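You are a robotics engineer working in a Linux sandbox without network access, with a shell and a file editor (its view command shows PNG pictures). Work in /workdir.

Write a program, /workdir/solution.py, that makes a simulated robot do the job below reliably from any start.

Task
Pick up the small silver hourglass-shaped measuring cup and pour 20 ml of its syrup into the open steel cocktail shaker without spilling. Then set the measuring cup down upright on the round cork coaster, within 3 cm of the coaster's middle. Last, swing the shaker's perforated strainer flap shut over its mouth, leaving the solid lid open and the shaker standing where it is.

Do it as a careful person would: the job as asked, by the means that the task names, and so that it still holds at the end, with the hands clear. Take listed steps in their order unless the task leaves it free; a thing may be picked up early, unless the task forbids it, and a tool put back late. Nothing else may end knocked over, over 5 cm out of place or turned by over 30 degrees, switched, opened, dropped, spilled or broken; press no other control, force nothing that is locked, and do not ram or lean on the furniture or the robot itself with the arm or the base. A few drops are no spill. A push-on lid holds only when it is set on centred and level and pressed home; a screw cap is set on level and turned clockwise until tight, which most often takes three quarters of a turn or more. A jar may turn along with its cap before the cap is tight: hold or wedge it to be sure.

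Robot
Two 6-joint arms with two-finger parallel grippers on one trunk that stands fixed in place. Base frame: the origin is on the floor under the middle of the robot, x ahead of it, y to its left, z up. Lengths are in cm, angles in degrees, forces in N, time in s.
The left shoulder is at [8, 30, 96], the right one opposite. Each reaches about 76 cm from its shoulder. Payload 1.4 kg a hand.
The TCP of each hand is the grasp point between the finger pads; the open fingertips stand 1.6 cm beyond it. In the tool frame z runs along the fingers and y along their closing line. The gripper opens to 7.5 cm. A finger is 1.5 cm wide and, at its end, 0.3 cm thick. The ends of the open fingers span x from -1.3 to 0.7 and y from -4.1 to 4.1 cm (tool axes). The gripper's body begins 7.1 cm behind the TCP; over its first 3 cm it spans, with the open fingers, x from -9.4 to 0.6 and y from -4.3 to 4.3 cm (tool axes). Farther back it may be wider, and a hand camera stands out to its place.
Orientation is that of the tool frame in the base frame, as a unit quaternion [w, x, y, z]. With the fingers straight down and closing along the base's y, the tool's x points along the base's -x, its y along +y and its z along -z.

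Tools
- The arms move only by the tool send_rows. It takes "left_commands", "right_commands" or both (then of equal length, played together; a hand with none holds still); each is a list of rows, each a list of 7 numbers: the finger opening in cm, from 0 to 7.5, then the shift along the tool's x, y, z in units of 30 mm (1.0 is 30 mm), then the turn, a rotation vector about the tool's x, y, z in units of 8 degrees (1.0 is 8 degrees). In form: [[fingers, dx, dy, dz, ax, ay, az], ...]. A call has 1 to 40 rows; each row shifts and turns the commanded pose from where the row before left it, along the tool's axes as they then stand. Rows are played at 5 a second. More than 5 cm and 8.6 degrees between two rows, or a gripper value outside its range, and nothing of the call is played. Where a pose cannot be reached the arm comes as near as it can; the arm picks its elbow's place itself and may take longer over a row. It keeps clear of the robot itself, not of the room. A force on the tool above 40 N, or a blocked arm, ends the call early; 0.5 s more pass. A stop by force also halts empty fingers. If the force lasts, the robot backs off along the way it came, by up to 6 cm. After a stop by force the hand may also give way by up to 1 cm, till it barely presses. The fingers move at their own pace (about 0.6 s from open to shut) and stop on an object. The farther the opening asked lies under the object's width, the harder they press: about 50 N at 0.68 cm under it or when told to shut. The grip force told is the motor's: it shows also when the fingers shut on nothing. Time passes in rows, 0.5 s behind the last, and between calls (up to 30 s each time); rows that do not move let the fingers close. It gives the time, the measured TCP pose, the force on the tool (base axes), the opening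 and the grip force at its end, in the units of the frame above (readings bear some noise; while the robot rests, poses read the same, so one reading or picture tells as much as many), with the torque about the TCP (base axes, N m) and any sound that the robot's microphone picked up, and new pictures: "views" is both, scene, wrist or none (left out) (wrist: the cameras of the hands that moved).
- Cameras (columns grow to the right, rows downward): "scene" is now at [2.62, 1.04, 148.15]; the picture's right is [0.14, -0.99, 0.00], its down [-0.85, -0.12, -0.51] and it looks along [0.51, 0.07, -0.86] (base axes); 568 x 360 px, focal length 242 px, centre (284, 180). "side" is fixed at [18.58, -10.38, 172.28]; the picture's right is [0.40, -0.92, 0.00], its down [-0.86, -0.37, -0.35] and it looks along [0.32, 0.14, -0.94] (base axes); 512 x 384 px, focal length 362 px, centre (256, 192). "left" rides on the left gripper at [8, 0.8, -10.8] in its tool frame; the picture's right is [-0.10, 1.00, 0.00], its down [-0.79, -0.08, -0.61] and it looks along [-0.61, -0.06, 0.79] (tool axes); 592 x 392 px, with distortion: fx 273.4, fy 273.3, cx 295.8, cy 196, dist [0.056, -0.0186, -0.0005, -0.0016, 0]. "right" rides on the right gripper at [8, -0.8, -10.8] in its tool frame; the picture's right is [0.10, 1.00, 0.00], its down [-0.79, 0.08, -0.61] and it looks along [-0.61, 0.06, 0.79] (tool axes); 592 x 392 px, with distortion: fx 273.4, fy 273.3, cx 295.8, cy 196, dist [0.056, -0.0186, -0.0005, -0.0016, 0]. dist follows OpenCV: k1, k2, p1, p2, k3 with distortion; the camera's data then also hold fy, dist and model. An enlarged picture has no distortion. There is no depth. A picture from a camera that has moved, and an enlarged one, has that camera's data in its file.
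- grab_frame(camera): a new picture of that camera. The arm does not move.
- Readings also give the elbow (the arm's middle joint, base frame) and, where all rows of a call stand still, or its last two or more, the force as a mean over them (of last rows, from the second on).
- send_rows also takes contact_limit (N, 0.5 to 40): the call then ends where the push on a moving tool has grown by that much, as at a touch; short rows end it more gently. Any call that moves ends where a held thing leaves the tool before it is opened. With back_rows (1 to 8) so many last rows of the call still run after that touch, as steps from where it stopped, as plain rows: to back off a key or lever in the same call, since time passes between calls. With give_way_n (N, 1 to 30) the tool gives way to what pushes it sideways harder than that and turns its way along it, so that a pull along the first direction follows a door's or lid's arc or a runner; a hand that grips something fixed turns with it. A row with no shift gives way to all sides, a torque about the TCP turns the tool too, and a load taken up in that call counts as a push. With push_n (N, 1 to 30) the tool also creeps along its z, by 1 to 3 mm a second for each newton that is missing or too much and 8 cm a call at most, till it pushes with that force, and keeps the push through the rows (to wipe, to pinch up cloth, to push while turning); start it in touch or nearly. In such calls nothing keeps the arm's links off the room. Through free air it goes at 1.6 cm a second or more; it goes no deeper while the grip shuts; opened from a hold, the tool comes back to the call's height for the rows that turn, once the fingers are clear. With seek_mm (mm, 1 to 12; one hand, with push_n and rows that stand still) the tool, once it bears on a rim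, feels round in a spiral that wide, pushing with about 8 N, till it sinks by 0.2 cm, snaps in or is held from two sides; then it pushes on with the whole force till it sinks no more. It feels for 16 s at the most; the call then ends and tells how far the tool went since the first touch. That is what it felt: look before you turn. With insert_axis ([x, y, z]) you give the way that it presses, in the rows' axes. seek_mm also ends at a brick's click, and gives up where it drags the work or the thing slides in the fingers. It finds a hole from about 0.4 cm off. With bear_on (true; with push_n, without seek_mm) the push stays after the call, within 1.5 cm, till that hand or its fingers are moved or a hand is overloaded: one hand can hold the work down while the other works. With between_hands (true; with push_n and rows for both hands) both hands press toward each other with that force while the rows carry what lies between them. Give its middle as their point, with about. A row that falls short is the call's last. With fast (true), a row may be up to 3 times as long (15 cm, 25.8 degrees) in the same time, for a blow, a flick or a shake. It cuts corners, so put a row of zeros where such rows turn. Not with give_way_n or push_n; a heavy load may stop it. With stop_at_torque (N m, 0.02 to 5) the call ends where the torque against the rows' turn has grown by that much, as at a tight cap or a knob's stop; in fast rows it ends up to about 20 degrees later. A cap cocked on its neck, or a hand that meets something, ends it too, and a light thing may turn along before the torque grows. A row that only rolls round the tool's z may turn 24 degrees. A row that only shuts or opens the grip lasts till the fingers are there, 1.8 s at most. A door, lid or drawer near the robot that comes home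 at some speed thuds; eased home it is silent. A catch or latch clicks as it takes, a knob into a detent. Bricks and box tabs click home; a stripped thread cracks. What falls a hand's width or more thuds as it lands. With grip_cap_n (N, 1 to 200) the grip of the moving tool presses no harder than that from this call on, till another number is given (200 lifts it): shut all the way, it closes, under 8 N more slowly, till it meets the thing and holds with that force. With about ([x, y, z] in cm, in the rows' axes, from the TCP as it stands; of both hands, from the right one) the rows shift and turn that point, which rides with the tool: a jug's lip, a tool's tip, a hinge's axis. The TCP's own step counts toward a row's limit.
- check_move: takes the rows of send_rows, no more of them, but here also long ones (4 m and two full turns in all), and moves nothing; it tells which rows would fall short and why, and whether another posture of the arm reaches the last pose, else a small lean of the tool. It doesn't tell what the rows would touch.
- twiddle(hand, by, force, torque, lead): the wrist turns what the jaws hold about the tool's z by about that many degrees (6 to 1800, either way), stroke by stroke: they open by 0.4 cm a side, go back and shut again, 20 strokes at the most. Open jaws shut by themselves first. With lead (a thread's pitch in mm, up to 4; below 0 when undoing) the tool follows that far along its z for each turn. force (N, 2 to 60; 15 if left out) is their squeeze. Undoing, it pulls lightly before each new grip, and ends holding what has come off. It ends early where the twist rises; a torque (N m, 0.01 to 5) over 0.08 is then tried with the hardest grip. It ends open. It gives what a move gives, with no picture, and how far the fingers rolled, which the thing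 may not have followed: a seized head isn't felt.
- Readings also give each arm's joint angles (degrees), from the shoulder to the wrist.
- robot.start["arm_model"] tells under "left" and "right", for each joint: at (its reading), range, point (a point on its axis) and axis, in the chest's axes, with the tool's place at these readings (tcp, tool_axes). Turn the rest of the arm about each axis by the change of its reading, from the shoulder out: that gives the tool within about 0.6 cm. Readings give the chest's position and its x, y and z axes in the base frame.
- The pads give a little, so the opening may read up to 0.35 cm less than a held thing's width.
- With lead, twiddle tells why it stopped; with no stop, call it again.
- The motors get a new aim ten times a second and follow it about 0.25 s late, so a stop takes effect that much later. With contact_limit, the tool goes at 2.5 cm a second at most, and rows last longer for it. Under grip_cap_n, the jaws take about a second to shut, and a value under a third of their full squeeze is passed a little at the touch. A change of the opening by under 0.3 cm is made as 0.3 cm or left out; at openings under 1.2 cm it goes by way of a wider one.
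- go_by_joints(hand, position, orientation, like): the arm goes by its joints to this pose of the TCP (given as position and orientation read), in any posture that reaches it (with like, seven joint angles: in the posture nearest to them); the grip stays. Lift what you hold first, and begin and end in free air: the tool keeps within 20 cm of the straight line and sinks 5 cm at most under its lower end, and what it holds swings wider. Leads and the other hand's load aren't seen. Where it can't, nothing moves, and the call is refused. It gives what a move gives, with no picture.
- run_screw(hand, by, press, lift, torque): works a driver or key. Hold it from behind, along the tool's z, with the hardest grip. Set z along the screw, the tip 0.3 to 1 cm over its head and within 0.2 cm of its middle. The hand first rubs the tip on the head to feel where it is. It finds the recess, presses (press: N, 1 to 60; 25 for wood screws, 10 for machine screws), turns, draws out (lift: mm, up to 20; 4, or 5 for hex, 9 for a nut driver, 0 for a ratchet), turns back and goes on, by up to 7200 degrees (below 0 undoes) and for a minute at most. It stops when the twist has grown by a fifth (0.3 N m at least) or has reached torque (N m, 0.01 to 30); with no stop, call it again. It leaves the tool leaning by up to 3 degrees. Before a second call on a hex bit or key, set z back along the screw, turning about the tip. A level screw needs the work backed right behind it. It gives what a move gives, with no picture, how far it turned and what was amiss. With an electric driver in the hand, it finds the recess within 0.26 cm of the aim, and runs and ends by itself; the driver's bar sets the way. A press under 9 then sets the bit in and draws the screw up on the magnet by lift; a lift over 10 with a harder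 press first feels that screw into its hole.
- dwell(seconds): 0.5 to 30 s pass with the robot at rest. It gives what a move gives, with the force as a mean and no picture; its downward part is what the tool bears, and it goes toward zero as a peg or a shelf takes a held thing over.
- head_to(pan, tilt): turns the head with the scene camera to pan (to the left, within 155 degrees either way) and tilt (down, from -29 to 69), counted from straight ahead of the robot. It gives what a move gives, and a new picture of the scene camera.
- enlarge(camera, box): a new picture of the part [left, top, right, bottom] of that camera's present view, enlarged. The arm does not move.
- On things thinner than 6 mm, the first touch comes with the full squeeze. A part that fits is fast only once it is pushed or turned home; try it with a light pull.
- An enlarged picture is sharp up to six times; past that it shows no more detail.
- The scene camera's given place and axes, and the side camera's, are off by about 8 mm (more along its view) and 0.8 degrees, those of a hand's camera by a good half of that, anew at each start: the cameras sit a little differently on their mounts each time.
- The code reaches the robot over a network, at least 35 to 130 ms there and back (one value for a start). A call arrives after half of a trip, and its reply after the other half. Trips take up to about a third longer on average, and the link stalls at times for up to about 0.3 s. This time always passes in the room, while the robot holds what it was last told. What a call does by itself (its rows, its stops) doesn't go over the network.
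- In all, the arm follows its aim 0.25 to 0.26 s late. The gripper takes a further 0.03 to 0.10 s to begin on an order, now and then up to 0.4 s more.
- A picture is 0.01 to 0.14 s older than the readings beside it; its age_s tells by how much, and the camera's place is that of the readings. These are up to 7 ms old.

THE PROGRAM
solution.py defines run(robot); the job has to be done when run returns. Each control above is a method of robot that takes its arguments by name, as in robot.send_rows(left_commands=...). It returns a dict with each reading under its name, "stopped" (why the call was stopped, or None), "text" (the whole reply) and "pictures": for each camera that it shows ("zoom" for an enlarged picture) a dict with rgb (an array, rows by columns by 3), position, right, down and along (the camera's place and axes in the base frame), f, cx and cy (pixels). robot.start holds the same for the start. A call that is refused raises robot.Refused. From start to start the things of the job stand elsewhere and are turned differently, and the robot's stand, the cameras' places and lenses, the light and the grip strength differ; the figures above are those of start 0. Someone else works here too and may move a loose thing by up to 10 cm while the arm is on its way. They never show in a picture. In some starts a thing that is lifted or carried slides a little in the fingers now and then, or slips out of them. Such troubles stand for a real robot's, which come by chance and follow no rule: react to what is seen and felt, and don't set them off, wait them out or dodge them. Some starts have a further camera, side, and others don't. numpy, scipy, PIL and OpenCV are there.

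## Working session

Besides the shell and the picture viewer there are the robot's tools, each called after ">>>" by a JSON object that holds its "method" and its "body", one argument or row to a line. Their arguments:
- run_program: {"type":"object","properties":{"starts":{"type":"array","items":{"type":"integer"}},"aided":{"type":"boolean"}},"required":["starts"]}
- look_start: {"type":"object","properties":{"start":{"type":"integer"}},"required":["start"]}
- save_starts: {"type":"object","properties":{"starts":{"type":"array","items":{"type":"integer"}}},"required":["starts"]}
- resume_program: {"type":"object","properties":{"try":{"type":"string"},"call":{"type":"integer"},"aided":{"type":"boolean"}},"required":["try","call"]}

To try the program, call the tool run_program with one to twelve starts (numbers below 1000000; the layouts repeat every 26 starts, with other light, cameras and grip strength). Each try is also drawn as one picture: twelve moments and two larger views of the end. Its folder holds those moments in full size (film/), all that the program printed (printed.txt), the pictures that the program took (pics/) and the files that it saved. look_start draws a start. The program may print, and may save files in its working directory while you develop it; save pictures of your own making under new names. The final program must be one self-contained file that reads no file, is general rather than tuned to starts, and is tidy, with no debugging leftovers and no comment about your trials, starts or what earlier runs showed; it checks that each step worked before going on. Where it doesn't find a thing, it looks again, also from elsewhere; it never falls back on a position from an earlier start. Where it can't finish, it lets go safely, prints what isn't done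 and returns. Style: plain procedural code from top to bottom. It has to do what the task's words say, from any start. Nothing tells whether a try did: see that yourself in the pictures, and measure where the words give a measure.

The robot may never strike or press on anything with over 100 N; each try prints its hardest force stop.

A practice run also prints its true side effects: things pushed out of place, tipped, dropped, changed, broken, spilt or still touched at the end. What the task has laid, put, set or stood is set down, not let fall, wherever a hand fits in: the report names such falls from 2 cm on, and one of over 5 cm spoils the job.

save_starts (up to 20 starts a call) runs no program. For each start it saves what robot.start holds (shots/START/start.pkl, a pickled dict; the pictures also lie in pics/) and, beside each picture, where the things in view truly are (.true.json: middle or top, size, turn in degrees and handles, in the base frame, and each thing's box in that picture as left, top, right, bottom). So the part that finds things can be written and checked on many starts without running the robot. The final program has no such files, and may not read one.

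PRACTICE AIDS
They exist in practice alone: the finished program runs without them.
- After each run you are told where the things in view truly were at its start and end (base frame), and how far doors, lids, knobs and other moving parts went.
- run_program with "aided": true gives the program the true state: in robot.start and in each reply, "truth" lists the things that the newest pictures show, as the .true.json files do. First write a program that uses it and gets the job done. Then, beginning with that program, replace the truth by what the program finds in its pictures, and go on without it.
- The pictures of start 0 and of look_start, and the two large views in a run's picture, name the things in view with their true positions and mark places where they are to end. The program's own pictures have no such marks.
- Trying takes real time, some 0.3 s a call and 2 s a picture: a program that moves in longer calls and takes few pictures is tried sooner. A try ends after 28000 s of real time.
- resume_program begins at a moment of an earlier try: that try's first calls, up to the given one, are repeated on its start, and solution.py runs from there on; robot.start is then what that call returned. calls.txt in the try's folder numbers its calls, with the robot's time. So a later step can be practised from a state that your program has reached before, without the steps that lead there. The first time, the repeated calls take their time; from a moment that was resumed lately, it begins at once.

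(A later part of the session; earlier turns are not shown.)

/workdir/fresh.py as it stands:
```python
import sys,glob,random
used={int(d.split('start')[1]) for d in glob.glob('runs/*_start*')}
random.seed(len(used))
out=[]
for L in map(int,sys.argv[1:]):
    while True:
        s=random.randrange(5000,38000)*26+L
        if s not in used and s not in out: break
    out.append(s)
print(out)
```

```bash
cd /workdir && cat parts/00_head.py parts/60_plan.py && ./build.sh && python3 fresh.py 1 1 1 16 20 23 24 8 13 1 1
```

```text
"""Pour 20 ml from the measuring cup into the shaker, set the cup on the coaster, shut the strainer flap.

Lengths are in cm and angles in degrees. Poses are pairs (position, axes).
"""
from functools import partial

import cv2
import numpy as np
from scipy.ndimage import grey_erosion, map_coordinates, minimum_filter
from scipy.spatial.transform import Rotation

FORWARD, LEFT, UP = np.eye(3)
ORIGIN = np.zeros(3), np.eye(3)
SIDE = {"left": 1, "right": -1}
OTHER = {"left": "right", "right": "left"}
DOSE = 20.0

# The measuring cup: outer radius over height.
CUP_Z = [0.0, 3.35, 3.55, 8.8]
CUP_R = [1.86, 0.885, 0.885, 2.17]
CUP_HEIGHT = CUP_Z[-1]
# Two ways to hold it: the TCP in the cup's frame, the fingers' pitch and their opening on it. By the rim it can be taken
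# anywhere. Round the waist it is held more safely, but the hand's camera then has to hang past the worktop's edge.
RIM = (0.4, 0.0, 4.1), 37.0, 4.05
WAIST = (1.3, 0.0, 2.3), 20.0, 3.45
GRIP_FORCE = 45
LOST_WIDTH = 1.2
# The hand's way from a standing cup, as (back, up); the yaws that it may have there; the heights at which it may carry.
STAND_OFF = (0, 2.5), (4.5, 3.0), (9.0, 5.0)
YAWS = np.arange(-120, 121, 10)
LIFTS = np.arange(2.2, 28, 5)
HOVER = 1.8
CARRY_STEPS = np.array(list(np.ndindex(3, 3, 3, 3))) - 1
CARRY_EFFORT = 0.15 * np.linalg.norm(CARRY_STEPS * [1, 1, 1, 0.5], axis=1)
# The syrup in ml at levels in the cup, and how much of it the cup keeps at tilts.
LEVELS = [3.7, 4.5, 5.0, 5.5, 6.0, 6.5, 7.0, 7.5, 8.0, 8.5]
VOLUMES = [0.0, 2.3, 4.2, 6.6, 9.5, 12.9, 16.8, 21.4, 26.6, 32.5]
KEPT = [0.0, 1.7, 5.2, 10.3, 17.2]
KEPT_TILTS = [84, 76, 69, 60, 45]
# The tilts at which a pour is planned, and the least and the wanted clearance in it.
POUR_TILTS = np.array([0.0, 18, 30, 42, 54, 66, 78])
POUR_GAPS = 1.0, 3.0

# The shaker. Azimuths count from the strainer's hinge.
SHAKER_RADIUS = 3.4
SHAKER_HEIGHT = 15.8
HINGE_RADIUS = 4.2
HANDLE_AZIMUTH = 50.0
LID_AZIMUTH = 100.0
FLAP_OPEN = 102.0
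# A flap's radius, its disc's and its tab's offset from the hinge, the tab's half width and where it begins.
STRAINER_SHAPE = 3.14, -0.24, 0.18, 0.8, 8.0
LID_SHAPE = 3.45, 0.17, 0.45, 1.03, 7.6
# The handle's blocks: outer radius, half width, lower and upper end.
HANDLE_BLOCKS = (6.55, 2.0, -SHAKER_HEIGHT, -6.05), (6.05, 1.65, -6.05, -1.1)
# Where a fingertip may push the strainer: the distance from the hinge, the offset along it, and a cost for the risk of missing.
PUSH_SPOTS = np.array([(4.2, 0, 0), (5.8, 0, 0.02), (4.4, -1.6, 0.03), (4.4, 1.6, 0.03), (7.2, 0, 0.08),
                       (8.3, 0, 0.15), (8.6, -0.35, 0.3), (8.6, 0.35, 0.3)])

COASTER_RADIUS = 5.0
COASTER_HEIGHT = 0.6
TOP_HALF = (27.0, 23.0)
TOP_HEIGHT = 72.0
# For each thing: its origin's height over the top, the height and radius of a ball round it, and the least quality of a fit.
THINGS = {"shaker": (SHAKER_HEIGHT, -3.0, 14.5, 0.4), "coaster": (COASTER_HEIGHT, 0.0, 7.5, 0.55),
          "cup": (0.0, 4.4, 7.0, 0.5), "glass": (0.0, 3.0, 6.5, 0.53)}
CLOSE_QUALITY = {"shaker": 0.27, "cup": 0.42}
LOOK_ALIKE = {"cup": "glass", "glass": "cup"}
MOVED = 2.0

# The arms.
UPPER_ARM = 26.4
FOREARM = 25.23
LINK = 7.38
FOREARM_SLANT = 13.7
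WRIST_TO_TCP = np.array([4.34, 0.0, 16.7])
# The arm counts as a chain of balls. One of them is the wrist's motor, which stands out along the wrist's axis.
ARM_RADIUS = 4.5
WRIST_MOTOR = 6.2
# The errors of the joints' readings go together so that they turn the tool but hardly shift it. These are the left arm's,
# for each degree by which its parked tool is turned about x, y and z.
ERROR_PATTERN = np.array([(-0.46, -0.25, 0.24, -0.49, -0.9, -0.19), (0.03, 0.5, -0.81, 1.24, -0.35, 0.14),
                          (-0.15, -0.36, 0.44, -0.67, -0.27, -1.19)])
FINGER_EDGES = [
    (0.84, -3.97, 0.78, 0.82, -4.37, -1.37), (0.85, -4.44, -1.67, 0.86, -6.0, -5.42),
    (0.93, -5.88, -6.37, 0.91, -4.28, -6.35), (0.75, -3.66, 0.27, 0.84, -3.99, -5.72),
    (-1.99, -3.87, 0.23, -5.23, -3.93, -4.24), (0.56, -6.01, -6.41, -1.24, -6.02, -6.4),
    (0.11, -2.99, -7.17, 0.1, -0.29, -7.15), (0.85, 3.95, 0.78, 0.81, 4.38, -1.37),
    (0.83, 4.47, -1.65, 0.8, 6.04, -5.4), (0.81, 0.78, -6.51, 0.81, 4.07, -6.49),
    (0.77, 3.64, 0.27, 0.84, 3.99, -5.72), (-2.19, 3.83, 0.12, -4.31, 3.91, -2.86)]


class Trouble(Exception):
    """A step has not worked."""


# ---------------------------------------------------------------- planning


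def wanted_grip(way):
    """The tool's pose in the cup's frame."""
    return np.array(way[0]), tool_axes(0, way[1])


def grip_of(cup):
    """The tool's pose in the cup's frame, from the cup's pose in the tool frame."""
    grip = inverse(cup)
    return compose((np.zeros(3), turn(-azimuth_of(grip[1][:, 2]) * UP)), grip)


def beside(foot, grip, yaw, back=0.0, up=0.0):
    """The tool's pose at a standing cup, drawn back and raised. To ease the wrist, it pitches down as it draws back."""
    return compose(foot, compose((np.zeros(3), turn(yaw * UP)), (grip[0] + [-back, 0, up], turn(back * LEFT) @ grip[1])))


def stand_ratings(hand, scene, place, grip):
    """The merit of taking or leaving the cup at a place, for each of the YAWS."""
    poses = [beside((place, np.eye(3)), grip, yaw, *offset) for yaw in YAWS for offset in ((0, 0), *STAND_OFF, (0, 7))]
    rating = merit(hand, poses, scene, hand_points(7.5), (1.2, 5.0), ("cup", "top")).reshape(len(YAWS), -1).min(1)
    return 0.9 * rating + 0.1 * np.convolve(np.maximum(rating, -1), np.ones(5) / 5, "same")


def plan_stand(hand, scene, place, grip):
    """The merit and the yaw of the best way to take or leave the cup at a place."""
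    rating = stand_ratings(hand, scene, place, grip)
    return rating.max(), YAWS[rating.argmax()]


def top_spots(scene):
    """Rows and columns of places on the worktop."""
    rows, columns = span(TOP_HALF[0] - 5, 3.5), span(TOP_HALF[1] - 5, 3.5)
    return placed(scene["top"], grid(rows, columns, [0.0])).reshape(len(rows), len(columns), 3)


def off_coaster(scene, spots):
    return np.linalg.norm(spots - scene["coaster"][0], axis=-1) > COASTER_RADIUS + 4


def in_the_open(scene, spots):
    """Which places on the worktop are away from the things and in the head's view."""
    to_head = unit(scene["view"]["position"] - spots)
    sightlines = np.array([spots + height * UP + distance * to_head for height, distance in grid([2, 8], np.arange(0, 30, 2))])
    shown = outside_things(sightlines, scene, ("top", "cup")).min(0) > 1.8
    return shown & (outside_things(spots + 3 * UP, scene, ("top", "cup")) > 5)


def nearest(spots, place):
    return np.unravel_index(np.linalg.norm(spots - place, axis=-1).argmin(), spots.shape[:-1])


def carry_costs(hand, scene, place):
    """The cost of carrying the cup by its rim to or from a place, for each of the top's spots, the LIFTS and the YAWS."""
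    spots, grip = top_spots(scene), wanted_grip(RIM)
    turned = [beside(ORIGIN, grip, yaw, 0, lift) for lift in LIFTS for yaw in YAWS]
    poses = [shifted(pose, spot) for spot in spots.reshape(-1, 3) for pose in turned]
    rating = merit(hand, poses, scene, hand_points(RIM[2], inverse(grip)), (1.5, 6.0), ("cup", "top"))
    toll = cost_of(rating).reshape(*spots.shape[:2], len(LIFTS), len(YAWS)) + 0.4 * np.arange(len(LIFTS))[:, None] ** 0.5
    total = np.full(toll.shape, np.inf)
    total[nearest(spots, place)][0] = 3 * cost_of(stand_ratings(hand, scene, place, grip))
    for _ in range(30):
        total = np.minimum(total, toll + grey_erosion(total, structure=-CARRY_EFFORT.reshape(3, 3, 3, 3), mode="nearest"))
    return total


def plan_carry(hand, scene, start, goal):
    """The cost and the stops, as (place, lift, yaw), of the best way to carry the cup by its rim, low over the top."""
    spots, total = top_spots(scene), carry_costs(hand, scene, goal)
    costs = total[nearest(spots, start)][0] + 3 * cost_of(stand_ratings(hand, scene, start, wanted_grip(RIM)))
    states = [(*nearest(spots, start), 0, costs.argmin())]
    while True:
        nearby = np.clip(states[-1] + CARRY_STEPS, 0, np.array(total.shape) - 1)
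        onward = total[tuple(nearby.T)] + CARRY_EFFORT
        if onward.min() >= total[states[-1]]:
            break
        states.append(tuple(nearby[onward.argmin()]))
    stops = [(spots[state[:2]], LIFTS[state[2]], YAWS[state[3]]) for state in states]
    return costs.min(), [(start, *stops[0][1:]), *stops[1:-1], (goal, *stops[-1][1:])]


def edge_spots(hand, scene, grip, place):
    """Costs, spots and yaws, the best first, for a hand to take or leave the cup by its waist, on its way from or to a place.

    Far spots cost more, since the head doesn't see deep into the cup there.
    """
    spots = top_spots(scene)
    carrying, options = {other: carry_costs(other, scene, place)[:, :, 0] for other in SIDE}, []
    for index in map(tuple, np.argwhere(off_coaster(scene, spots) & in_the_open(scene, spots))):
        rating, yaw = plan_stand(hand, scene, spots[index], grip)
        if rating > -0.1:
            onward = [carrying[other][index] + 3 * cost_of(stand_ratings(other, scene, spots[index], wanted_grip(RIM))) for other in SIDE]
            slant = angle_between(scene["view"]["position"] - spots[index], UP)
            options.append((12 * cost_of(rating) + np.min(onward) + 0.8 * max(slant - 36, 0), spots[index], yaw))
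    return sorted(options, key=lambda option: option[0])


def best_spot(options):
    if not options:
        raise Trouble("there is no room for the cup near the worktop's edge")
    LOG("edge", *min(options, key=lambda option: option[0]))
    return min(options, key=lambda option: option[0])[1:]


def pouring(shaker, grip, yaw, side, short, tilt, height):
    """The tool's pose with the cup tipped toward one side of the hand, over the shaker's mouth or short of its middle.

    The syrup clings to the cup's wall, most of all at first, and so falls a little behind the lip.
    """
    way = yaw + side
    R = turn(tilt * heading(way + 90)) @ turn(yaw * UP)
    ahead, short = np.interp(tilt, [40, 60], [0.7, 0.2]), short + np.interp(tilt, POUR_TILTS[:3], [2.0, 0.5, 0.0])
    lip = height * UP + ahead * heading(way) - short * heading(yaw)
    foot = lip - R @ (CUP_R[-1] * heading(side) + CUP_HEIGHT * UP)
    return compose((shaker[0], leaning_to(shaker[1][:, 2])), compose((foot, R), grip))


def stream_merit(grip, side, tilt=0.0):
    """Below 0 if the syrup would run onto a finger from this tilt on, up to 1 if it falls well clear."""
    lip, down = CUP_R[-1] * heading(side) + CUP_HEIGHT * UP, -UP @ turn(max(tilt, 26) * heading(side + 90))
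    x, y, z = placed(inverse(grip), lip + np.arange(0, 10, 0.25)[:, None] * down).T
    thick, back = finger_shape(z)
    return min(outside_both(0.8 * (back - x), np.abs(y) - (WAIST[2] + 0.3 + thick) / 2).min() / 0.65, 1)


def plan_pour(hand, scene, grip):
    """The merit of the best way to pour, low and to the side, as (yaw, side, short, heights at POUR_TILTS)."""
    facing = azimuth_of(scene["shaker"][0] - shoulder_of(hand))
    options = grid(facing + span(60, 10), [-90, -80, -70, -60, -50, 50, 60, 70, 80, 90], [0, 1.0])
    heights = np.arange(5.0, 18.1, 1.0)
    poses = [pouring(scene["shaker"], grip, *option, tilt, 0) for tilt in POUR_TILTS for option in options]
    poses = [shifted(pose, height * UP) for height in heights for pose in poses]
    rating = merit(hand, poses, scene, hand_points(WAIST[2], inverse(grip)), POUR_GAPS, ("cup",))
    rating = np.minimum(rating.reshape(len(heights), len(POUR_TILTS), -1), [stream_merit(grip, side) for side in options[:, 1]])
    rating[:, 1:] = np.minimum(rating[:, 1:], np.pad(rating, ((0, 1), (0, 0), (0, 0)), "edge")[1:, :-1])
    cost = cost_of(rating) + 0.02 * heights[:, None, None] * np.sign(POUR_TILTS - 1)[:, None]
    for t in range(len(POUR_TILTS) - 2, -1, -1):
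        cost[:, t] += minimum_filter(cost[:, t + 1], (3, 1), mode="nearest")
    total = cost[:, 0] + 0.006 * np.abs(np.abs(options[:, 1]) - 90) + 0.25 * options[:, 2]
    h, k = np.unravel_index(total.argmin(), total.shape)
    steps = [h]
    for t in range(1, len(POUR_TILTS)):
        steps.append(min(np.clip(steps[-1] + np.array([0, -1, 1]), 0, len(heights) - 1), key=lambda h: cost[h, t, k]))
    return min(rating[h, t, k] for t, h in enumerate(steps)), (*options[k], heights[steps])


def plan_view(arm, scene, target, pitches, near):
    """A pose close to another, or pitched down from it, from which the hand's camera sees the target points well."""
    view = masked(moved_camera(arm["view"], arm["seat"]), ORIGIN, in_the_way(arm))
    rays = ray_of(view, grid([0.22, 0.5, 0.78], [0.17, 0.3, 0.45]) * size_of(view))
    spots = np.vstack([view["position"] + distance * rays for distance in (17, 21, 26, 32)])
    across = heading(azimuth_of(near[1][:, 2]) + 90)
    axes = [turn(yaw * UP) @ turn(pitch * across) @ near[1] for yaw in span(60, 15) for pitch in pitches]
    poses = [(target.mean(0) - R @ spot, R) for R in axes for spot in spots]
    seen = np.array([placed(inverse(pose), target) for pose in poses])
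    shown = in_view(view, seen, 25).mean(1)
    away = [np.linalg.norm(p - near[0]) + np.linalg.norm(turn_between(R, near[1])) / 4 for p, R in poses]
    rating = merit(arm["hand"], poses, scene, hand_points(arm["width"], arm["cup"]), (2.0, 6.0))
    k = (np.minimum(rating, 0.5 + 0.3 * rating) + 2 * np.minimum(rating, 0) + 1.5 * shown - 0.012 * np.array(away)).argmax()
    if rating[k] < 0:
        raise Trouble("the hand finds no place to look from")
    return poses[k]


def plan_clearing(hand, scene, pose):
    """A pose in free air, from which the shut fingers come straight to a pose near the shaker."""
    back = -pose[1][:, 2]
    ways = unit(grid([0, 0.5, 1], [0, 1], [-1, 0, 1])[3:] @ np.array([UP, back, unit(np.cross(UP, back))]))
    poses = [shifted(pose, way * distance) for way in ways for distance in (1.5, 3, 4.5, 6)]
    cost = cost_of(merit(hand, poses, scene, hand_points(0), (0.3, 3.5)))
    return poses[4 * cost.reshape(-1, 4).sum(1).argmin() + 3]


def best_route(arm, scene, routes):
    """The merit, the waypoints and the poses of the best of some ways from where the hand is. Tight ends are excused."""
    start = arm["pose"]
    paths = [sum((between(a, b, 2.0, 9.0) for a, b in zip([start] + route, route)), []) for route in routes]
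    rating = merit(arm["hand"], [start] + sum(paths, []), scene, hand_points(arm["width"], arm["cup"]), (1.2, 5.5))
    parts = np.split(rating[1:], np.cumsum([len(path) for path in paths])[:-1])
    for part in parts:
        steps = np.arange(len(part))
        excuse = np.maximum(np.interp(steps, [2, 7], [-rating[0], 0]), np.interp(steps[::-1], [2, 7], [-part[-1], 0]))
        part[:] = np.maximum(part, np.minimum(part + excuse, 0))
    k = np.argmax([3 * part.min() - 0.1 * (1 - part).sum() - 0.02 * len(part) for part in parts])
    return parts[k].min(), routes[k], paths[k]


def plan_route(arm, scene, goal):
    """The best way to a goal: straight, over the things or past the robot's chest. A poor one is bent till it is better."""
    start, hand, chance = arm["pose"], arm["hand"], np.random.default_rng(len(scene["mishaps"]))

    def aside(pose, height, back):
        return shifted(pose, max(height - pose[0][2], 0) * UP - back * heading(azimuth_of(pose[0] - shoulder_of(hand))))

    def bent(pose):
        twist = chance.normal(0, 8, 3) * (UP if arm["cup"] is not None else 1)
        return pose[0] + chance.normal(0, 3, 3), turn(twist) @ pose[1]

    routes = [[aside(start, height, first), aside(goal, height, second), goal]
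              for height, first, second in grid([0, 88, 94, 100, 106], [0, 7, 14], [0, 7, 14])]
    halfway = start[1] @ turn(turn_between(start[1], goal[1]) / 2)
    for hub in grid([34, 42], SIDE[hand] * np.array([-10, 2, 14, 26]), [96, 103, 110]):
        routes.append([aside(start, start[0][2] + 4, 0), (hub, halfway), aside(goal, goal[0][2] + 4, 0), goal])
    rating, route, path = best_route(arm, scene, routes)
    for _ in range(5):
        if rating < 0:
            routes = [[bent(pose) if chance.random() < 0.6 else pose for pose in route[:-1]] + [goal] for _ in range(50)]
            rating, route, path = best_route(arm, scene, [route] + routes)
    return rating, route, path


def pushing(shaker, R, spots, opening):
    """For shut fingers with axes R: the TCP places at which they touch the strainer from outside, at spots on it."""
    hinge, up, normal, axis = flap_frame(0, opening)
    origin, F = compose(shaker, (hinge, np.stack([up, axis, normal], 1)))
    tip = np.array([0.2, 0, 1.5])
    fingers = (finger_points(0, 0.4)[np.abs(finger_points(0, 0.4)[:, 2]) < 3.4] - tip) @ R.transpose(0, 2, 1) @ F
    u, s, w = np.moveaxis(fingers[:, None] + spots[:, None], -1, 0)
    on_tab = (np.abs(u - 8.2) < 1.3) & (np.abs(s) < 0.9)
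    lift = np.where(on_tab, 0.25 - w, np.where(np.hypot(u - HINGE_RADIUS, s) < 3.2, -w, -9)).max(-1)
    return (origin + (spots + lift[..., None] * UP) @ F.T - (R @ tip)[:, None]).reshape(-1, 3), F[:, 2]


def push_costs(hand, scene, R, opening):
    """For each of the axes at each of the PUSH_SPOTS: the places and costs of touching the strainer, and of standing off it."""
    axes, now = np.repeat(R, len(PUSH_SPOTS), 0), dict(scene, opening=opening)
    touching, normal = pushing(scene["shaker"], R, PUSH_SPOTS * [1, 1, 0], opening)
    hooking = axes[:, :, 2] @ normal
    slant = np.minimum((0.9 - hooking) / 0.7, (opening / 40 - 0.1 - hooking) / 0.5)
    places = touching, touching + 1.7 * unit(normal - np.maximum(hooking, 0)[:, None] * axes[:, :, 2])
    usable, costs = slant > -0.1, []
    for p in places:
        poses, rating = list(zip(p[usable], axes[usable])), np.full(len(p), -3.0)
        if poses:
            rating[usable] = np.minimum(merit(hand, poses, now, body_points(), (0.3, 2.8)),
                                        merit(hand, poses, now, finger_points(0), (0.3, 2.8), ("strainer", "tin")))
        usable = rating > -0.3
        costs.append(cost_of(np.minimum(rating, slant)) + np.tile(PUSH_SPOTS[:, 2], len(R)))
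    return places, costs


def plan_push(hand, scene):
    """The cost and the poses of the best stroke toward shutting the strainer; the first and last stand off it.

    The hand may turn a little from stop to stop. The stroke ends early where starting afresh is easier than going on.
    """
    facing = azimuth_of(scene["shaker"][0] - shoulder_of(hand))
    ranges = facing + span(60, 10), [7, 11, 16, 22, 29, 37, 46, 56, 67], span(75, 25)
    R = np.array([tool_axes(*angles) for angles in grid(*ranges)])
    shape = (*map(len, ranges), len(PUSH_SPOTS))
    stops = [push_costs(hand, scene, R, angle) for angle in np.linspace(scene["opening"], 0, int(scene["opening"] / 11) + 2)]
    touch, off = np.moveaxis(np.reshape([costs for _, costs in stops], (len(stops), 2, *shape)), 1, 0)
    changes = grid([-1, 0, 1], [-1, 0, 1], [-1, 0, 1], [0])
    effort = 0.05 * np.abs(changes).sum(1)
    going_on, ending = [np.full(shape, np.inf)], [touch[-1] + off[-1]]
    for k in range(len(stops) - 2, -1, -1):
        rest = np.minimum(going_on[0], ending[0])
        going_on.insert(0, touch[k] + grey_erosion(rest, structure=-effort.reshape(3, 3, 3, 1), mode="nearest"))
        ending.insert(0, touch[k] + off[k] + 1.0 + (off[k] + going_on[0]).min())
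    total = off[0] + going_on[0]
    states = [np.unravel_index(total.argmin(), shape)]
    for k in range(1, len(stops)):
        nearby = np.clip(states[-1] + changes, 0, np.array(shape) - 1)
        states.append(tuple(nearby[(np.minimum(going_on[k], ending[k])[tuple(nearby.T)] + effort).argmin()]))
        if ending[k][states[-1]] < going_on[k][states[-1]]:
            break
    picks = [np.ravel_multi_index(state, shape) for state in states]
    visits = [(0, 1)] + [(k, 0) for k in range(len(picks))] + [(len(picks) - 1, 1)]
    poses = [(stops[k][0][standing_off][picks[k]], R[picks[k] // len(PUSH_SPOTS)]) for k, standing_off in visits]
    global DBG; DBG=(np.array([-np.log(1e-9+stops[k][1][o][picks[k]]-PUSH_SPOTS[states[k][3],2])/5 for k,o in visits]),[''.join('%x'%x for x in s) for s in states])
    return total.min(), poses, scene["opening"] * (1 - (len(picks) - 1) / (len(stops) - 1))
```

```bash
cd /workdir && python3 fresh.py 1 1 1 16 20 23 24 8 13 1 1; tail -5 solution.py; cat summ.py | head -40
```

```text
[986545, 616045, 839541, 837034, 598774, 457415, 235974, 170152, 283075, 433785, 427571]
        if j and k['camera']!='scene': LOG('   true cup',j['centre'],j['tilt'])
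        return r
    try: robot.enlarge=spy
    except Exception as e: print('no spy',e)
    t=_time.time(); _run(robot); print('real',round(_time.time()-t),'s')
import re,sys,glob
for d in sorted(glob.glob('runs/%s_start*'%sys.argv[1]),key=lambda d:int(d.split('start')[1])):
    L=open(d+'/log.txt').read().split('\n'); print('==',d)
    W=[re.search(r' w ([-\d.]+)',l).group(1) for l in L if ' rows ' in l]
    print(' w:',*[w for w,p in zip(W,[0]+W) if w!=p and float(w)<7],'| grip x,z:',*['%.1f,%.1f'%tuple(map(float,l[l.index('[')+1:l.index(']')].split()[::2])) for l in L if ' grip ' in l])
    last=None
    for k,l in enumerate(L):
        if ' tilt ' in l: last=k
        if ' pour ' in l: pour=l
    if last: print(' ',re.sub(' +',' ',pour),'|',L[last],'true',([x for x in L[:last] if 'true cup' in x] or ['?'])[-1].split()[-1], '| levels',*[l.split()[2] for l in L if ' level ' in l])
```

>>> {"method": "run_program", "body": {
  "starts": [208053,986545,616045,839541,837034,598774,457415,235974,170152,283075,433785,427571]
}}

```text
start 208053: the program ran to its end; ended at 251 s after 204 calls; force stops 0; side effects: none; picture: runs/057_start208053/film.png
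truly, at the start (base frame, cm): jigger middle [35.4, 13.3, 76.4], turned 33.0 degrees; left cocktail shaker middle [73.3, 1.4, 79.9], turned -121.0 degrees; coaster middle [51.7, -6.6, 72.3], turned 110.0 degrees; left cocktail shaker strainer middle [72.7, -2.6, 92.5], turned to 102.0 degrees (shut 0.0, open 104.0); shot glass middle [55.9, 22.3, 75.0], turned 45.0 degrees; glasswasher start button middle [47.4, -26.2, 64.1], slid to -0.0 (shut 0.0, open 0.2); glasswasher program dial middle [28.3, -8.4, 64.7], turned to 0.0 degrees (shut 0.0, open 240.0)
truly, at the end (base frame, cm): jigger middle [52.3, -6.3, 77.0], turned 54.0 degrees; left cocktail shaker middle [73.3, 1.4, 79.9], turned -121.0 degrees; coaster middle [51.7, -6.6, 72.3], turned 110.0 degrees; left cocktail shaker strainer middle [71.8, 2.7, 87.5], turned to -0.0 degrees (shut 0.0, open 104.0); shot glass middle [55.9, 22.3, 75.0], turned 45.0 degrees; glasswasher start button middle [47.4, -26.2, 64.1], slid to -0.0 (shut 0.0, open 0.2); glasswasher program dial middle [28.3, -8.4, 64.7], turned to 0.0 degrees (shut 0.0, open 240.0)
truly, parts that move: left cocktail shaker strainer turns from 0 (shut) to 104 (open) degrees: 102 at the start, -0 to 102.1 on the way, -0 at the end; glasswasher start button slides from 0 (shut) to 2 (open) mm: -0 at the start, -0 to -0 on the way, -0 at the end; glasswasher program dial turns from 0 (shut) to 240 (open) degrees: 0 at the start, 0 to 0 on the way, 0 at the end; glasswasher door turns from 0 (shut) to 88 (open) degrees: -0 at the start, -0 to -0 on the way, -0 at the end; left cocktail shaker lid turns from 0 (shut) to 104 (open) degrees: 102.1 at the start, 102.1 to 102.7 on the way, 102.7 at the end; machine isolator switch turns from 0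 (shut) to 90 (open) degrees: 90 at the start, 90 to 90 on the way, 90 at the end
Poured 21.0 ml of 24.9 ml.
Done.
real 869 s

start 986545: the program ran to its end; ended at 334 s after 290 calls; force stops 0; side effects: none; picture: runs/057_start986545/film.png
truly, at the start (base frame, cm): jigger middle [35.4, 13.3, 76.4], turned 33.0 degrees; left cocktail shaker middle [73.3, 1.4, 79.9], turned -121.0 degrees; coaster middle [51.7, -6.6, 72.3], turned 110.0 degrees; left cocktail shaker strainer middle [72.7, -2.6, 92.5], turned to 102.0 degrees (shut 0.0, open 104.0); shot glass middle [55.9, 22.3, 75.0], turned 45.0 degrees; glasswasher start button middle [47.4, -26.2, 64.1], slid to -0.0 (shut 0.0, open 0.2); glasswasher program dial middle [28.3, -8.4, 64.7], turned to 0.0 degrees (shut 0.0, open 240.0)
truly, at the end (base frame, cm): jigger middle [52.9, -6.2, 77.0], turned 46.0 degrees; left cocktail shaker middle [73.3, 1.4, 79.9], turned -121.0 degrees; coaster middle [51.7, -6.6, 72.3], turned 110.0 degrees; left cocktail shaker strainer middle [71.8, 2.7, 87.5], turned to -0.0 degrees (shut 0.0, open 104.0); glasswasher start button middle [47.4, -26.2, 64.1], slid to -0.0 (shut 0.0, open 0.2); shot glass middle [55.9, 22.3, 75.0], turned 45.0 degrees; glasswasher program dial middle [28.3, -8.4, 64.7], turned to 0.0 degrees (shut 0.0, open 240.0)
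truly, parts that move: left cocktail shaker strainer turns from 0 (shut) to 104 (open) degrees: 102 at the start, -0 to 102.1 on the way, -0 at the end; glasswasher start button slides from 0 (shut) to 2 (open) mm: -0 at the start, -0 to -0 on the way, -0 at the end; glasswasher program dial turns from 0 (shut) to 240 (open) degrees: 0 at the start, 0 to 0 on the way, 0 at the end; glasswasher door turns from 0 (shut) to 88 (open) degrees: -0 at the start, -0 to -0 on the way, -0 at the end; left cocktail shaker lid turns from 0 (shut) to 104 (open) degrees: 102.1 at the start, 102.1 to 102.8 on the way, 102.8 at the end; machine isolator switch turns from 0 (shut) to 90 (open) degrees: 90 at the start, 90 to 90 on the way, 90 at the end
Trouble: the shaker is out of reach
Poured 21.0 ml of 24.9 ml.
Done.
real 1493 s

start 616045: the program ran to its end; ended at 261 s after 215 calls; force stops 0; side effects: none; picture: runs/057_start616045/film.png
truly, at the start (base frame, cm): jigger middle [35.4, 13.3, 76.4], turned 33.0 degrees; left cocktail shaker middle [73.3, 1.4, 79.9], turned -121.0 degrees; coaster middle [51.7, -6.6, 72.3], turned 110.0 degrees; left cocktail shaker strainer middle [72.7, -2.6, 92.5], turned to 102.0 degrees (shut 0.0, open 104.0); shot glass middle [55.9, 22.3, 75.0], turned 45.0 degrees; glasswasher start button middle [47.4, -26.2, 64.1], slid to -0.0 (shut 0.0, open 0.2); glasswasher program dial middle [28.3, -8.4, 64.7], turned to 0.0 degrees (shut 0.0, open 240.0)
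truly, at the end (base frame, cm): jigger middle [52.6, -6.1, 77.0], turned 46.0 degrees; left cocktail shaker middle [73.3, 1.4, 79.9], turned -121.0 degrees; coaster middle [51.7, -6.6, 72.3], turned 110.0 degrees; left cocktail shaker strainer middle [71.8, 2.7, 87.5], turned to -0.0 degrees (shut 0.0, open 104.0); shot glass middle [55.9, 22.3, 75.0], turned 45.0 degrees; glasswasher start button middle [47.4, -26.2, 64.1], slid to -0.0 (shut 0.0, open 0.2); glasswasher program dial middle [28.3, -8.4, 64.7], turned to 0.0 degrees (shut 0.0, open 240.0)
truly, parts that move: left cocktail shaker strainer turns from 0 (shut) to 104 (open) degrees: 102 at the start, -0 to 102.1 on the way, -0 at the end; glasswasher start button slides from 0 (shut) to 2 (open) mm: -0 at the start, -0 to -0 on the way, -0 at the end; glasswasher program dial turns from 0 (shut) to 240 (open) degrees: 0 at the start, 0 to 0 on the way, 0 at the end; glasswasher door turns from 0 (shut) to 88 (open) degrees: -0 at the start, -0 to -0 on the way, -0 at the end; left cocktail shaker lid turns from 0 (shut) to 104 (open) degrees: 102.1 at the start, 102.1 to 102.8 on the way, 102.8 at the end; machine isolator switch turns from 0 (shut) to 90 (open) degrees: 90 at the start, 90 to 90 on the way, 90 at the end
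Poured 21.6 ml of 25.0 ml.
Done.
real 1069 s

start 839541: the program ran to its end; ended at 266 s after 220 calls; force stops 0; side effects: none; picture: runs/057_start839541/film.png
truly, at the start (base frame, cm): jigger middle [35.4, 13.3, 76.4], turned 33.0 degrees; left cocktail shaker middle [73.3, 1.4, 79.9], turned -121.0 degrees; coaster middle [51.7, -6.6, 72.3], turned 110.0 degrees; left cocktail shaker strainer middle [72.7, -2.6, 92.5], turned to 102.0 degrees (shut 0.0, open 104.0); shot glass middle [55.9, 22.3, 75.0], turned 45.0 degrees; glasswasher start button middle [47.4, -26.2, 64.1], slid to -0.0 (shut 0.0, open 0.2); glasswasher program dial middle [28.3, -8.4, 64.7], turned to 0.0 degrees (shut 0.0, open 240.0)
truly, at the end (base frame, cm): jigger middle [52.7, -6.6, 77.0], turned 48.0 degrees; left cocktail shaker middle [73.3, 1.4, 79.9], turned -121.0 degrees; coaster middle [51.7, -6.6, 72.3], turned 110.0 degrees; left cocktail shaker strainer middle [71.8, 2.7, 87.5], turned to -0.0 degrees (shut 0.0, open 104.0); shot glass middle [55.9, 22.3, 75.0], turned 45.0 degrees; glasswasher start button middle [47.4, -26.2, 64.1], slid to -0.0 (shut 0.0, open 0.2); glasswasher program dial middle [28.3, -8.4, 64.7], turned to 0.0 degrees (shut 0.0, open 240.0)
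truly, parts that move: left cocktail shaker strainer turns from 0 (shut) to 104 (open) degrees: 102 at the start, -0 to 102.2 on the way, -0 at the end; glasswasher start button slides from 0 (shut) to 2 (open) mm: -0 at the start, -0 to -0 on the way, -0 at the end; glasswasher program dial turns from 0 (shut) to 240 (open) degrees: 0 at the start, 0 to 0 on the way, 0 at the end; glasswasher door turns from 0 (shut) to 88 (open) degrees: -0 at the start, -0 to -0 on the way, -0 at the end; left cocktail shaker lid turns from 0 (shut) to 104 (open) degrees: 102.1 at the start, 102.1 to 103.2 on the way, 103.2 at the end; machine isolator switch turns from 0 (shut) to 90 (open) degrees: 90 at the start, 90 to 90 on the way, 90 at the end
Poured 20.9 ml of 25.1 ml.
Done.
real 1016 s

start 837034: the program ran to its end; ended at 352 s after 288 calls; force stops 0; side effects: none; picture: runs/057_start837034/film.png
truly, at the start (base frame, cm): jigger middle [37.1, 3.9, 76.4], turned 82.0 degrees; left cocktail shaker middle [75.1, 13.4, 79.9], turned -2.0 degrees; coaster middle [64.1, 3.7, 72.3], turned 26.0 degrees; left cocktail shaker strainer middle [78.8, 14.8, 92.5], turned to 102.0 degrees (shut 0.0, open 104.0); shot glass middle [58.8, 30.5, 75.0], turned 45.0 degrees; glasswasher start button middle [50.9, -22.6, 64.1], slid to -0.0 (shut 0.0, open 0.2); left cocktail shaker lid middle [70.7, 15.7, 91.9], turned to 102.1 degrees (shut 0.0, open 104.0); glasswasher program dial middle [31.9, -4.9, 64.7], turned to 0.0 degrees (shut 0.0, open 240.0)
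truly, at the end (base frame, cm): jigger middle [65.0, 2.9, 77.0], turned 77.0 degrees; left cocktail shaker middle [74.9, 13.4, 79.9], turned -4.0 degrees; coaster middle [64.1, 3.7, 72.3], turned 26.0 degrees; left cocktail shaker strainer middle [74.4, 11.5, 87.5], turned to -0.0 degrees (shut 0.0, open 104.0); shot glass middle [58.8, 30.5, 75.0], turned 45.0 degrees; glasswasher start button middle [50.9, -22.6, 64.1], slid to -0.0 (shut 0.0, open 0.2)
truly, parts that move: left cocktail shaker strainer turns from 0 (shut) to 104 (open) degrees: 102 at the start, -0 to 102.3 on the way, -0 at the end; glasswasher start button slides from 0 (shut) to 2 (open) mm: -0 at the start, -0 to -0 on the way, -0 at the end; left cocktail shaker lid turns from 0 (shut) to 104 (open) degrees: 102.1 at the start, 102.1 to 104 on the way, 104 at the end; glasswasher program dial turns from 0 (shut) to 240 (open) degrees: 0 at the start, 0 to 0 on the way, 0 at the end; glasswasher door turns from 0 (shut) to 88 (open) degrees: -0 at the start, -0 to -0 on the way, -0 at the end; glasswasher power button slides from 0 (shut) to 2 (open) mm: -0 at the start, -0 to -0 on the way, -0 at the end; machine isolator switch turns from 0 (shut) to 90 (open) degrees: 90 at the start, 90 to 90 on the way, 90 at the end
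Poured 20.6 ml of 24.7 ml.
Done.
real 1489 s

start 598774: the program ran to its end; ended at 261 s after 222 calls; force stops 0; side effects: none; picture: runs/057_start598774/film.png
truly, at the start (base frame, cm): jigger middle [42.3, 15.4, 76.4], turned 109.0 degrees; left cocktail shaker middle [70.8, 8.7, 79.9], turned 137.0 degrees; coaster middle [50.7, -4.5, 72.3], turned 136.0 degrees; left cocktail shaker strainer middle [67.1, 10.1, 92.5], turned to 102.0 degrees (shut 0.0, open 104.0); glasswasher start button middle [47.4, -26.2, 64.1], slid to -0.0 (shut 0.0, open 0.2); shot glass middle [58.9, 19.3, 75.0], turned 45.0 degrees; glasswasher program dial middle [28.3, -8.4, 64.7], turned to 0.0 degrees (shut 0.0, open 240.0); left cocktail shaker lid middle [72.6, 4.1, 91.9], turned to 102.1 degrees (shut 0.0, open 104.0)
truly, at the end (base frame, cm): jigger middle [51.6, -4.0, 77.0], turned 116.0 degrees; left cocktail shaker middle [70.8, 8.7, 79.9], turned 137.0 degrees; coaster middle [50.7, -4.4, 72.3], turned 136.0 degrees; left cocktail shaker strainer middle [72.4, 9.8, 87.5], turned to -0.0 degrees (shut 0.0, open 104.0); glasswasher start button middle [47.4, -26.2, 64.1], slid to -0.0 (shut 0.0, open 0.2); shot glass middle [58.9, 19.3, 75.0], turned 45.0 degrees; glasswasher program dial middle [28.3, -8.4, 64.7], turned to 0.0 degrees (shut 0.0, open 240.0)
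truly, parts that move: left cocktail shaker strainer turns from 0 (shut) to 104 (open) degrees: 102 at the start, -0 to 102.1 on the way, -0 at the end; glasswasher start button slides from 0 (shut) to 2 (open) mm: -0 at the start, -0 to -0 on the way, -0 at the end; glasswasher program dial turns from 0 (shut) to 240 (open) degrees: 0 at the start, 0 to 0 on the way, 0 at the end; left cocktail shaker lid turns from 0 (shut) to 104 (open) degrees: 102.1 at the start, 102.1 to 102.8 on the way, 102.8 at the end; glasswasher door turns from 0 (shut) to 88 (open) degrees: -0 at the start, -0 to -0 on the way, -0 at the end; machine isolator switch turns from 0 (shut) to 90 (open) degrees: 90 at the start, 90 to 90 on the way, 90 at the end
Poured 21.2 ml of 25.0 ml.
Done.
real 972 s

start 457415: the program ran to its end; ended at 393 s after 322 calls; force stops 0; side effects: none; picture: runs/057_start457415/film.png
truly, at the start (base frame, cm): jigger middle [46.0, 1.3, 76.4], turned -148.0 degrees; left cocktail shaker middle [72.8, 9.4, 79.9], turned -21.0 degrees; coaster middle [52.9, -11.2, 72.3], turned 61.0 degrees; left cocktail shaker strainer middle [76.8, 9.5, 92.5], turned to 102.0 degrees (shut 0.0, open 104.0); glasswasher start button middle [47.4, -26.2, 64.1], slid to -0.0 (shut 0.0, open 0.2); shot glass middle [61.3, 16.9, 75.0], turned 45.0 degrees; glasswasher program dial middle [28.3, -8.4, 64.7], turned to 0.0 degrees (shut 0.0, open 240.0); left cocktail shaker lid middle [69.5, 13.0, 91.9], turned to 102.1 degrees (shut 0.0, open 104.0)
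truly, at the end (base frame, cm): jigger middle [53.3, -10.9, 77.0], turned -145.0 degrees; left cocktail shaker middle [72.9, 9.3, 79.9], turned -23.0 degrees; coaster middle [52.9, -11.2, 72.3], turned 61.0 degrees; left cocktail shaker strainer middle [71.8, 7.7, 87.5], turned to -0.0 degrees (shut 0.0, open 104.0); glasswasher start button middle [47.4, -26.2, 64.1], slid to -0.0 (shut 0.0, open 0.2); glasswasher program dial middle [28.3, -8.4, 64.7], turned to 0.0 degrees (shut 0.0, open 240.0); shot glass middle [61.3, 16.9, 75.0], turned 45.0 degrees
truly, parts that move: left cocktail shaker strainer turns from 0 (shut) to 104 (open) degrees: 102 at the start, -0 to 102.3 on the way, -0 at the end; glasswasher start button slides from 0 (shut) to 2 (open) mm: -0 at the start, -0 to -0 on the way, -0 at the end; glasswasher program dial turns from 0 (shut) to 240 (open) degrees: 0 at the start, 0 to 0 on the way, 0 at the end; left cocktail shaker lid turns from 0 (shut) to 104 (open) degrees: 102.1 at the start, 102.1 to 104 on the way, 104 at the end; glasswasher door turns from 0 (shut) to 88 (open) degrees: -0 at the start, -0 to -0 on the way, -0 at the end; machine isolator switch turns from 0 (shut) to 90 (open) degrees: 90 at the start, 90 to 90 on the way, 90 at the end
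Poured 19.9 ml of 25.3 ml.
Done.
real 1530 s

start 235974: the program ran to its end; ended at 316 s after 267 calls; force stops 0; side effects: none; picture: runs/057_start235974/film.png
truly, at the start (base frame, cm): jigger middle [40.4, -2.5, 76.4], turned 171.0 degrees; left cocktail shaker middle [71.6, -4.1, 79.9], turned -101.0 degrees; coaster middle [59.3, -17.2, 72.3], turned 89.0 degrees; left cocktail shaker strainer middle [72.4, -8.0, 92.5], turned to 102.0 degrees (shut 0.0, open 104.0); glasswasher start button middle [47.4, -40.3, 64.1], slid to -0.0 (shut 0.0, open 0.2); glasswasher program dial middle [28.3, -22.6, 64.7], turned to 0.0 degrees (shut 0.0, open 240.0); shot glass middle [59.0, 5.1, 75.0], turned 45.0 degrees
truly, at the end (base frame, cm): jigger middle [60.4, -16.9, 77.0], turned -111.0 degrees; left cocktail shaker middle [71.6, -4.1, 79.9], turned -102.0 degrees; coaster middle [59.3, -17.2, 72.3], turned 89.0 degrees; left cocktail shaker strainer middle [69.8, -3.3, 87.5], turned to -0.0 degrees (shut 0.0, open 104.0); glasswasher program dial middle [28.3, -22.6, 64.7], turned to 0.0 degrees (shut 0.0, open 240.0)
truly, parts that move: left cocktail shaker strainer turns from 0 (shut) to 104 (open) degrees: 102 at the start, -0 to 102.1 on the way, -0 at the end; glasswasher start button slides from 0 (shut) to 2 (open) mm: -0 at the start, -0 to -0 on the way, -0 at the end; glasswasher program dial turns from 0 (shut) to 240 (open) degrees: 0 at the start, 0 to 0 on the way, 0 at the end; left cocktail shaker lid turns from 0 (shut) to 104 (open) degrees: 102.1 at the start, 102.1 to 102.9 on the way, 102.9 at the end; glasswasher door turns from 0 (shut) to 88 (open) degrees: -0 at the start, -0 to -0 on the way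, -0 at the end; machine isolator switch turns from 0 (shut) to 90 (open) degrees: 90 at the start, 90 to 90 on the way, 90 at the end
Poured 19.4 ml of 25.0 ml.
Done.
real 1122 s

start 170152: the program ran to its end; ended at 304 s after 256 calls; force stops 0; side effects: none; picture: runs/057_start170152/film.png
truly, at the start (base frame, cm): jigger middle [35.1, 5.2, 76.4], turned -62.0 degrees; left cocktail shaker middle [70.6, 6.9, 79.9], turned 1.0 degrees; coaster middle [56.3, -13.7, 72.3], turned 112.0 degrees; left cocktail shaker strainer middle [74.3, 8.5, 92.5], turned to 102.0 degrees (shut 0.0, open 104.0); glasswasher start button middle [50.9, -29.7, 64.1], slid to -0.0 (shut 0.0, open 0.2); shot glass middle [64.6, 29.3, 75.0], turned 45.0 degrees; glasswasher program dial middle [31.9, -12.0, 64.7], turned to 0.0 degrees (shut 0.0, open 240.0); left cocktail shaker lid middle [66.1, 8.9, 91.9], turned to 102.1 degrees (shut 0.0, open 104.0); glasswasher power button middle [25.4, -4.3, 64.1], slid to -0.0 (shut 0.0, open 0.2)
truly, at the end (base frame, cm): jigger middle [57.2, -13.4, 77.0], turned -34.0 degrees; left cocktail shaker middle [70.8, 6.9, 79.9], turned -1.0 degrees; coaster middle [56.3, -13.7, 72.3], turned 112.0 degrees; left cocktail shaker strainer middle [70.3, 5.0, 87.5], turned to 0.3 degrees (shut 0.0, open 104.0); glasswasher start button middle [50.9, -29.7, 64.1], slid to -0.0 (shut 0.0, open 0.2); glasswasher program dial middle [31.9, -12.0, 64.7], turned to 0.0 degrees (shut 0.0, open 240.0); shot glass middle [64.6, 29.3, 75.0], turned 45.0 degrees; glasswasher power button middle [25.4, -4.3, 64.1], slid to -0.0 (shut 0.0, open 0.2); left cocktail shaker lid middle [66.2, 9.2, 91.8], turned to 104.0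 degrees (shut 0.0, open 104.0)
truly, parts that move: left cocktail shaker strainer turns from 0 (shut) to 104 (open) degrees: 102 at the start, 0.3 to 102.1 on the way, 0.3 at the end; glasswasher start button slides from 0 (shut) to 2 (open) mm: -0 at the start, -0 to -0 on the way, -0 at the end; glasswasher program dial turns from 0 (shut) to 240 (open) degrees: 0 at the start, 0 to 0 on the way, 0 at the end; left cocktail shaker lid turns from 0 (shut) to 104 (open) degrees: 102.1 at the start, 102.1 to 104 on the way, 104 at the end; glasswasher power button slides from 0 (shut) to 2 (open) mm: -0 at the start, -0 to -0 on the way, -0 at the end; glasswasher door turns from 0 (shut) to 88 (open) degrees: -0 at the start, -0 to -0 on the way, -0 at the end; machine isolator switch turns from 0 (shut) to 90 (open) degrees: 90 at the start, 90 to 90 on the way, 90 at the end
Poured 21.2 ml of 24.7 ml.
Done.
real 1183 s

start 283075: the program ran to its end; ended at 371 s after 320 calls; force stops 0; side effects: none; picture: runs/057_start283075/film.png
truly, at the start (base frame, cm): jigger middle [41.2, 11.0, 76.4], turned -128.0 degrees; left cocktail shaker middle [69.0, 3.0, 79.9], turned 19.0 degrees; coaster middle [42.1, -2.1, 72.3], turned 147.0 degrees; left cocktail shaker strainer middle [72.0, 5.7, 92.5], turned to 102.0 degrees (shut 0.0, open 104.0); shot glass middle [53.7, 25.4, 75.0], turned 45.0 degrees; glasswasher start button middle [50.9, -22.6, 64.1], slid to -0.0 (shut 0.0, open 0.2); glasswasher program dial middle [31.9, -4.9, 64.7], turned to 0.0 degrees (shut 0.0, open 240.0); left cocktail shaker lid middle [64.1, 3.5, 91.9], turned to 102.1 degrees (shut 0.0, open 104.0)
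truly, at the end (base frame, cm): jigger middle [42.8, -3.1, 77.0], turned -128.0 degrees; left cocktail shaker middle [69.1, 2.9, 79.9], turned 17.0 degrees; coaster middle [42.2, -2.1, 72.3], turned 147.0 degrees; left cocktail shaker strainer middle [69.3, 1.0, 87.5], turned to 0.0 degrees (shut 0.0, open 104.0); shot glass middle [53.7, 25.4, 75.0], turned 45.0 degrees; glasswasher start button middle [50.9, -22.6, 64.1], slid to -0.0 (shut 0.0, open 0.2); glasswasher program dial middle [31.9, -4.9, 64.7], turned to 0.0 degrees (shut 0.0, open 240.0)
truly, parts that move: left cocktail shaker strainer turns from 0 (shut) to 104 (open) degrees: 102 at the start, 0 to 102.1 on the way, 0 at the end; glasswasher start button slides from 0 (shut) to 2 (open) mm: -0 at the start, -0 to -0 on the way, -0 at the end; glasswasher program dial turns from 0 (shut) to 240 (open) degrees: 0 at the start, 0 to 0 on the way, 0 at the end; left cocktail shaker lid turns from 0 (shut) to 104 (open) degrees: 102.1 at the start, 102.1 to 103.2 on the way, 103.2 at the end; glasswasher door turns from 0 (shut) to 88 (open) degrees: -0 at the start, -0 to -0 on the way, -0 at the end; glasswasher power button slides from 0 (shut) to 2 (open) mm: -0 at the start, -0 to -0 on the way, -0 at the end; machine isolator switch turns from 0 (shut) to 90 (open) degrees: 90 at the start, 90 to 90 on the way, 90 at the end
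Poured 20.7 ml of 25.0 ml.
Done.
real 1295 s

start 433785: the program ran to its end; ended at 314 s after 281 calls; force stops 0; side effects: none; picture: runs/057_start433785/film.png
truly, at the start (base frame, cm): jigger middle [35.4, 13.3, 76.4], turned 33.0 degrees; left cocktail shaker middle [73.3, 1.4, 79.9], turned -121.0 degrees; coaster middle [51.7, -6.6, 72.3], turned 110.0 degrees; left cocktail shaker strainer middle [72.7, -2.6, 92.5], turned to 102.0 degrees (shut 0.0, open 104.0); shot glass middle [55.9, 22.3, 75.0], turned 45.0 degrees; glasswasher start button middle [47.4, -26.2, 64.1], slid to -0.0 (shut 0.0, open 0.2); glasswasher program dial middle [28.3, -8.4, 64.7], turned to 0.0 degrees (shut 0.0, open 240.0)
truly, at the end (base frame, cm): jigger middle [52.5, -6.3, 77.0], turned 44.0 degrees; left cocktail shaker middle [73.3, 1.4, 79.9], turned -121.0 degrees; coaster middle [51.7, -6.6, 72.3], turned 110.0 degrees; left cocktail shaker strainer middle [71.8, 2.7, 87.5], turned to -0.0 degrees (shut 0.0, open 104.0); glasswasher start button middle [47.4, -26.2, 64.1], slid to -0.0 (shut 0.0, open 0.2); shot glass middle [55.9, 22.3, 75.0], turned 45.0 degrees; glasswasher program dial middle [28.3, -8.4, 64.7], turned to 0.0 degrees (shut 0.0, open 240.0)
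truly, parts that move: left cocktail shaker strainer turns from 0 (shut) to 104 (open) degrees: 102 at the start, -0 to 102.1 on the way, -0 at the end; glasswasher start button slides from 0 (shut) to 2 (open) mm: -0 at the start, -0 to -0 on the way, -0 at the end; glasswasher program dial turns from 0 (shut) to 240 (open) degrees: 0 at the start, 0 to 0 on the way, 0 at the end; glasswasher door turns from 0 (shut) to 88 (open) degrees: -0 at the start, -0 to -0 on the way, -0 at the end; left cocktail shaker lid turns from 0 (shut) to 104 (open) degrees: 102.1 at the start, 102.1 to 102.9 on the way, 102.9 at the end; machine isolator switch turns from 0 (shut) to 90 (open) degrees: 90 at the start, 90 to 90 on the way, 90 at the end
Trouble: the shaker is out of reach
Poured 21.0 ml of 24.9 ml.
Done.
real 1338 s

start 427571: the program ran to its end; ended at 281 s after 240 calls; force stops 0; side effects: none; picture: runs/057_start427571/film.png
truly, at the start (base frame, cm): jigger middle [35.4, 13.3, 76.4], turned 33.0 degrees; left cocktail shaker middle [73.3, 1.4, 79.9], turned -121.0 degrees; coaster middle [51.7, -6.6, 72.3], turned 110.0 degrees; left cocktail shaker strainer middle [72.7, -2.6, 92.5], turned to 102.0 degrees (shut 0.0, open 104.0); shot glass middle [55.9, 22.3, 75.0], turned 45.0 degrees; glasswasher start button middle [47.4, -26.2, 64.1], slid to -0.0 (shut 0.0, open 0.2); glasswasher program dial middle [28.3, -8.4, 64.7], turned to 0.0 degrees (shut 0.0, open 240.0)
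truly, at the end (base frame, cm): jigger middle [52.2, -6.1, 77.0], turned 32.0 degrees; left cocktail shaker middle [73.3, 1.4, 79.9], turned -121.0 degrees; coaster middle [51.7, -6.6, 72.3], turned 110.0 degrees; left cocktail shaker strainer middle [71.8, 2.7, 87.5], turned to -0.0 degrees (shut 0.0, open 104.0); glasswasher start button middle [47.4, -26.2, 64.1], slid to -0.0 (shut 0.0, open 0.2); shot glass middle [55.9, 22.3, 75.0], turned 45.0 degrees; glasswasher program dial middle [28.3, -8.4, 64.7], turned to 0.0 degrees (shut 0.0, open 240.0)
truly, parts that move: left cocktail shaker strainer turns from 0 (shut) to 104 (open) degrees: 102 at the start, -0 to 102.1 on the way, -0 at the end; glasswasher start button slides from 0 (shut) to 2 (open) mm: -0 at the start, -0 to -0 on the way, -0 at the end; glasswasher program dial turns from 0 (shut) to 240 (open) degrees: 0 at the start, 0 to 0 on the way, 0 at the end; glasswasher door turns from 0 (shut) to 88 (open) degrees: -0 at the start, -0 to -0 on the way, -0 at the end; left cocktail shaker lid turns from 0 (shut) to 104 (open) degrees: 102.1 at the start, 102.1 to 103.2 on the way, 103.2 at the end; machine isolator switch turns from 0 (shut) to 90 (open) degrees: 90 at the start, 90 to 90 on the way, 90 at the end
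Trouble: the fingers haven't closed on the cup as they should
Poured 20.8 ml of 24.8 ml.
Done.
real 1242 s
```

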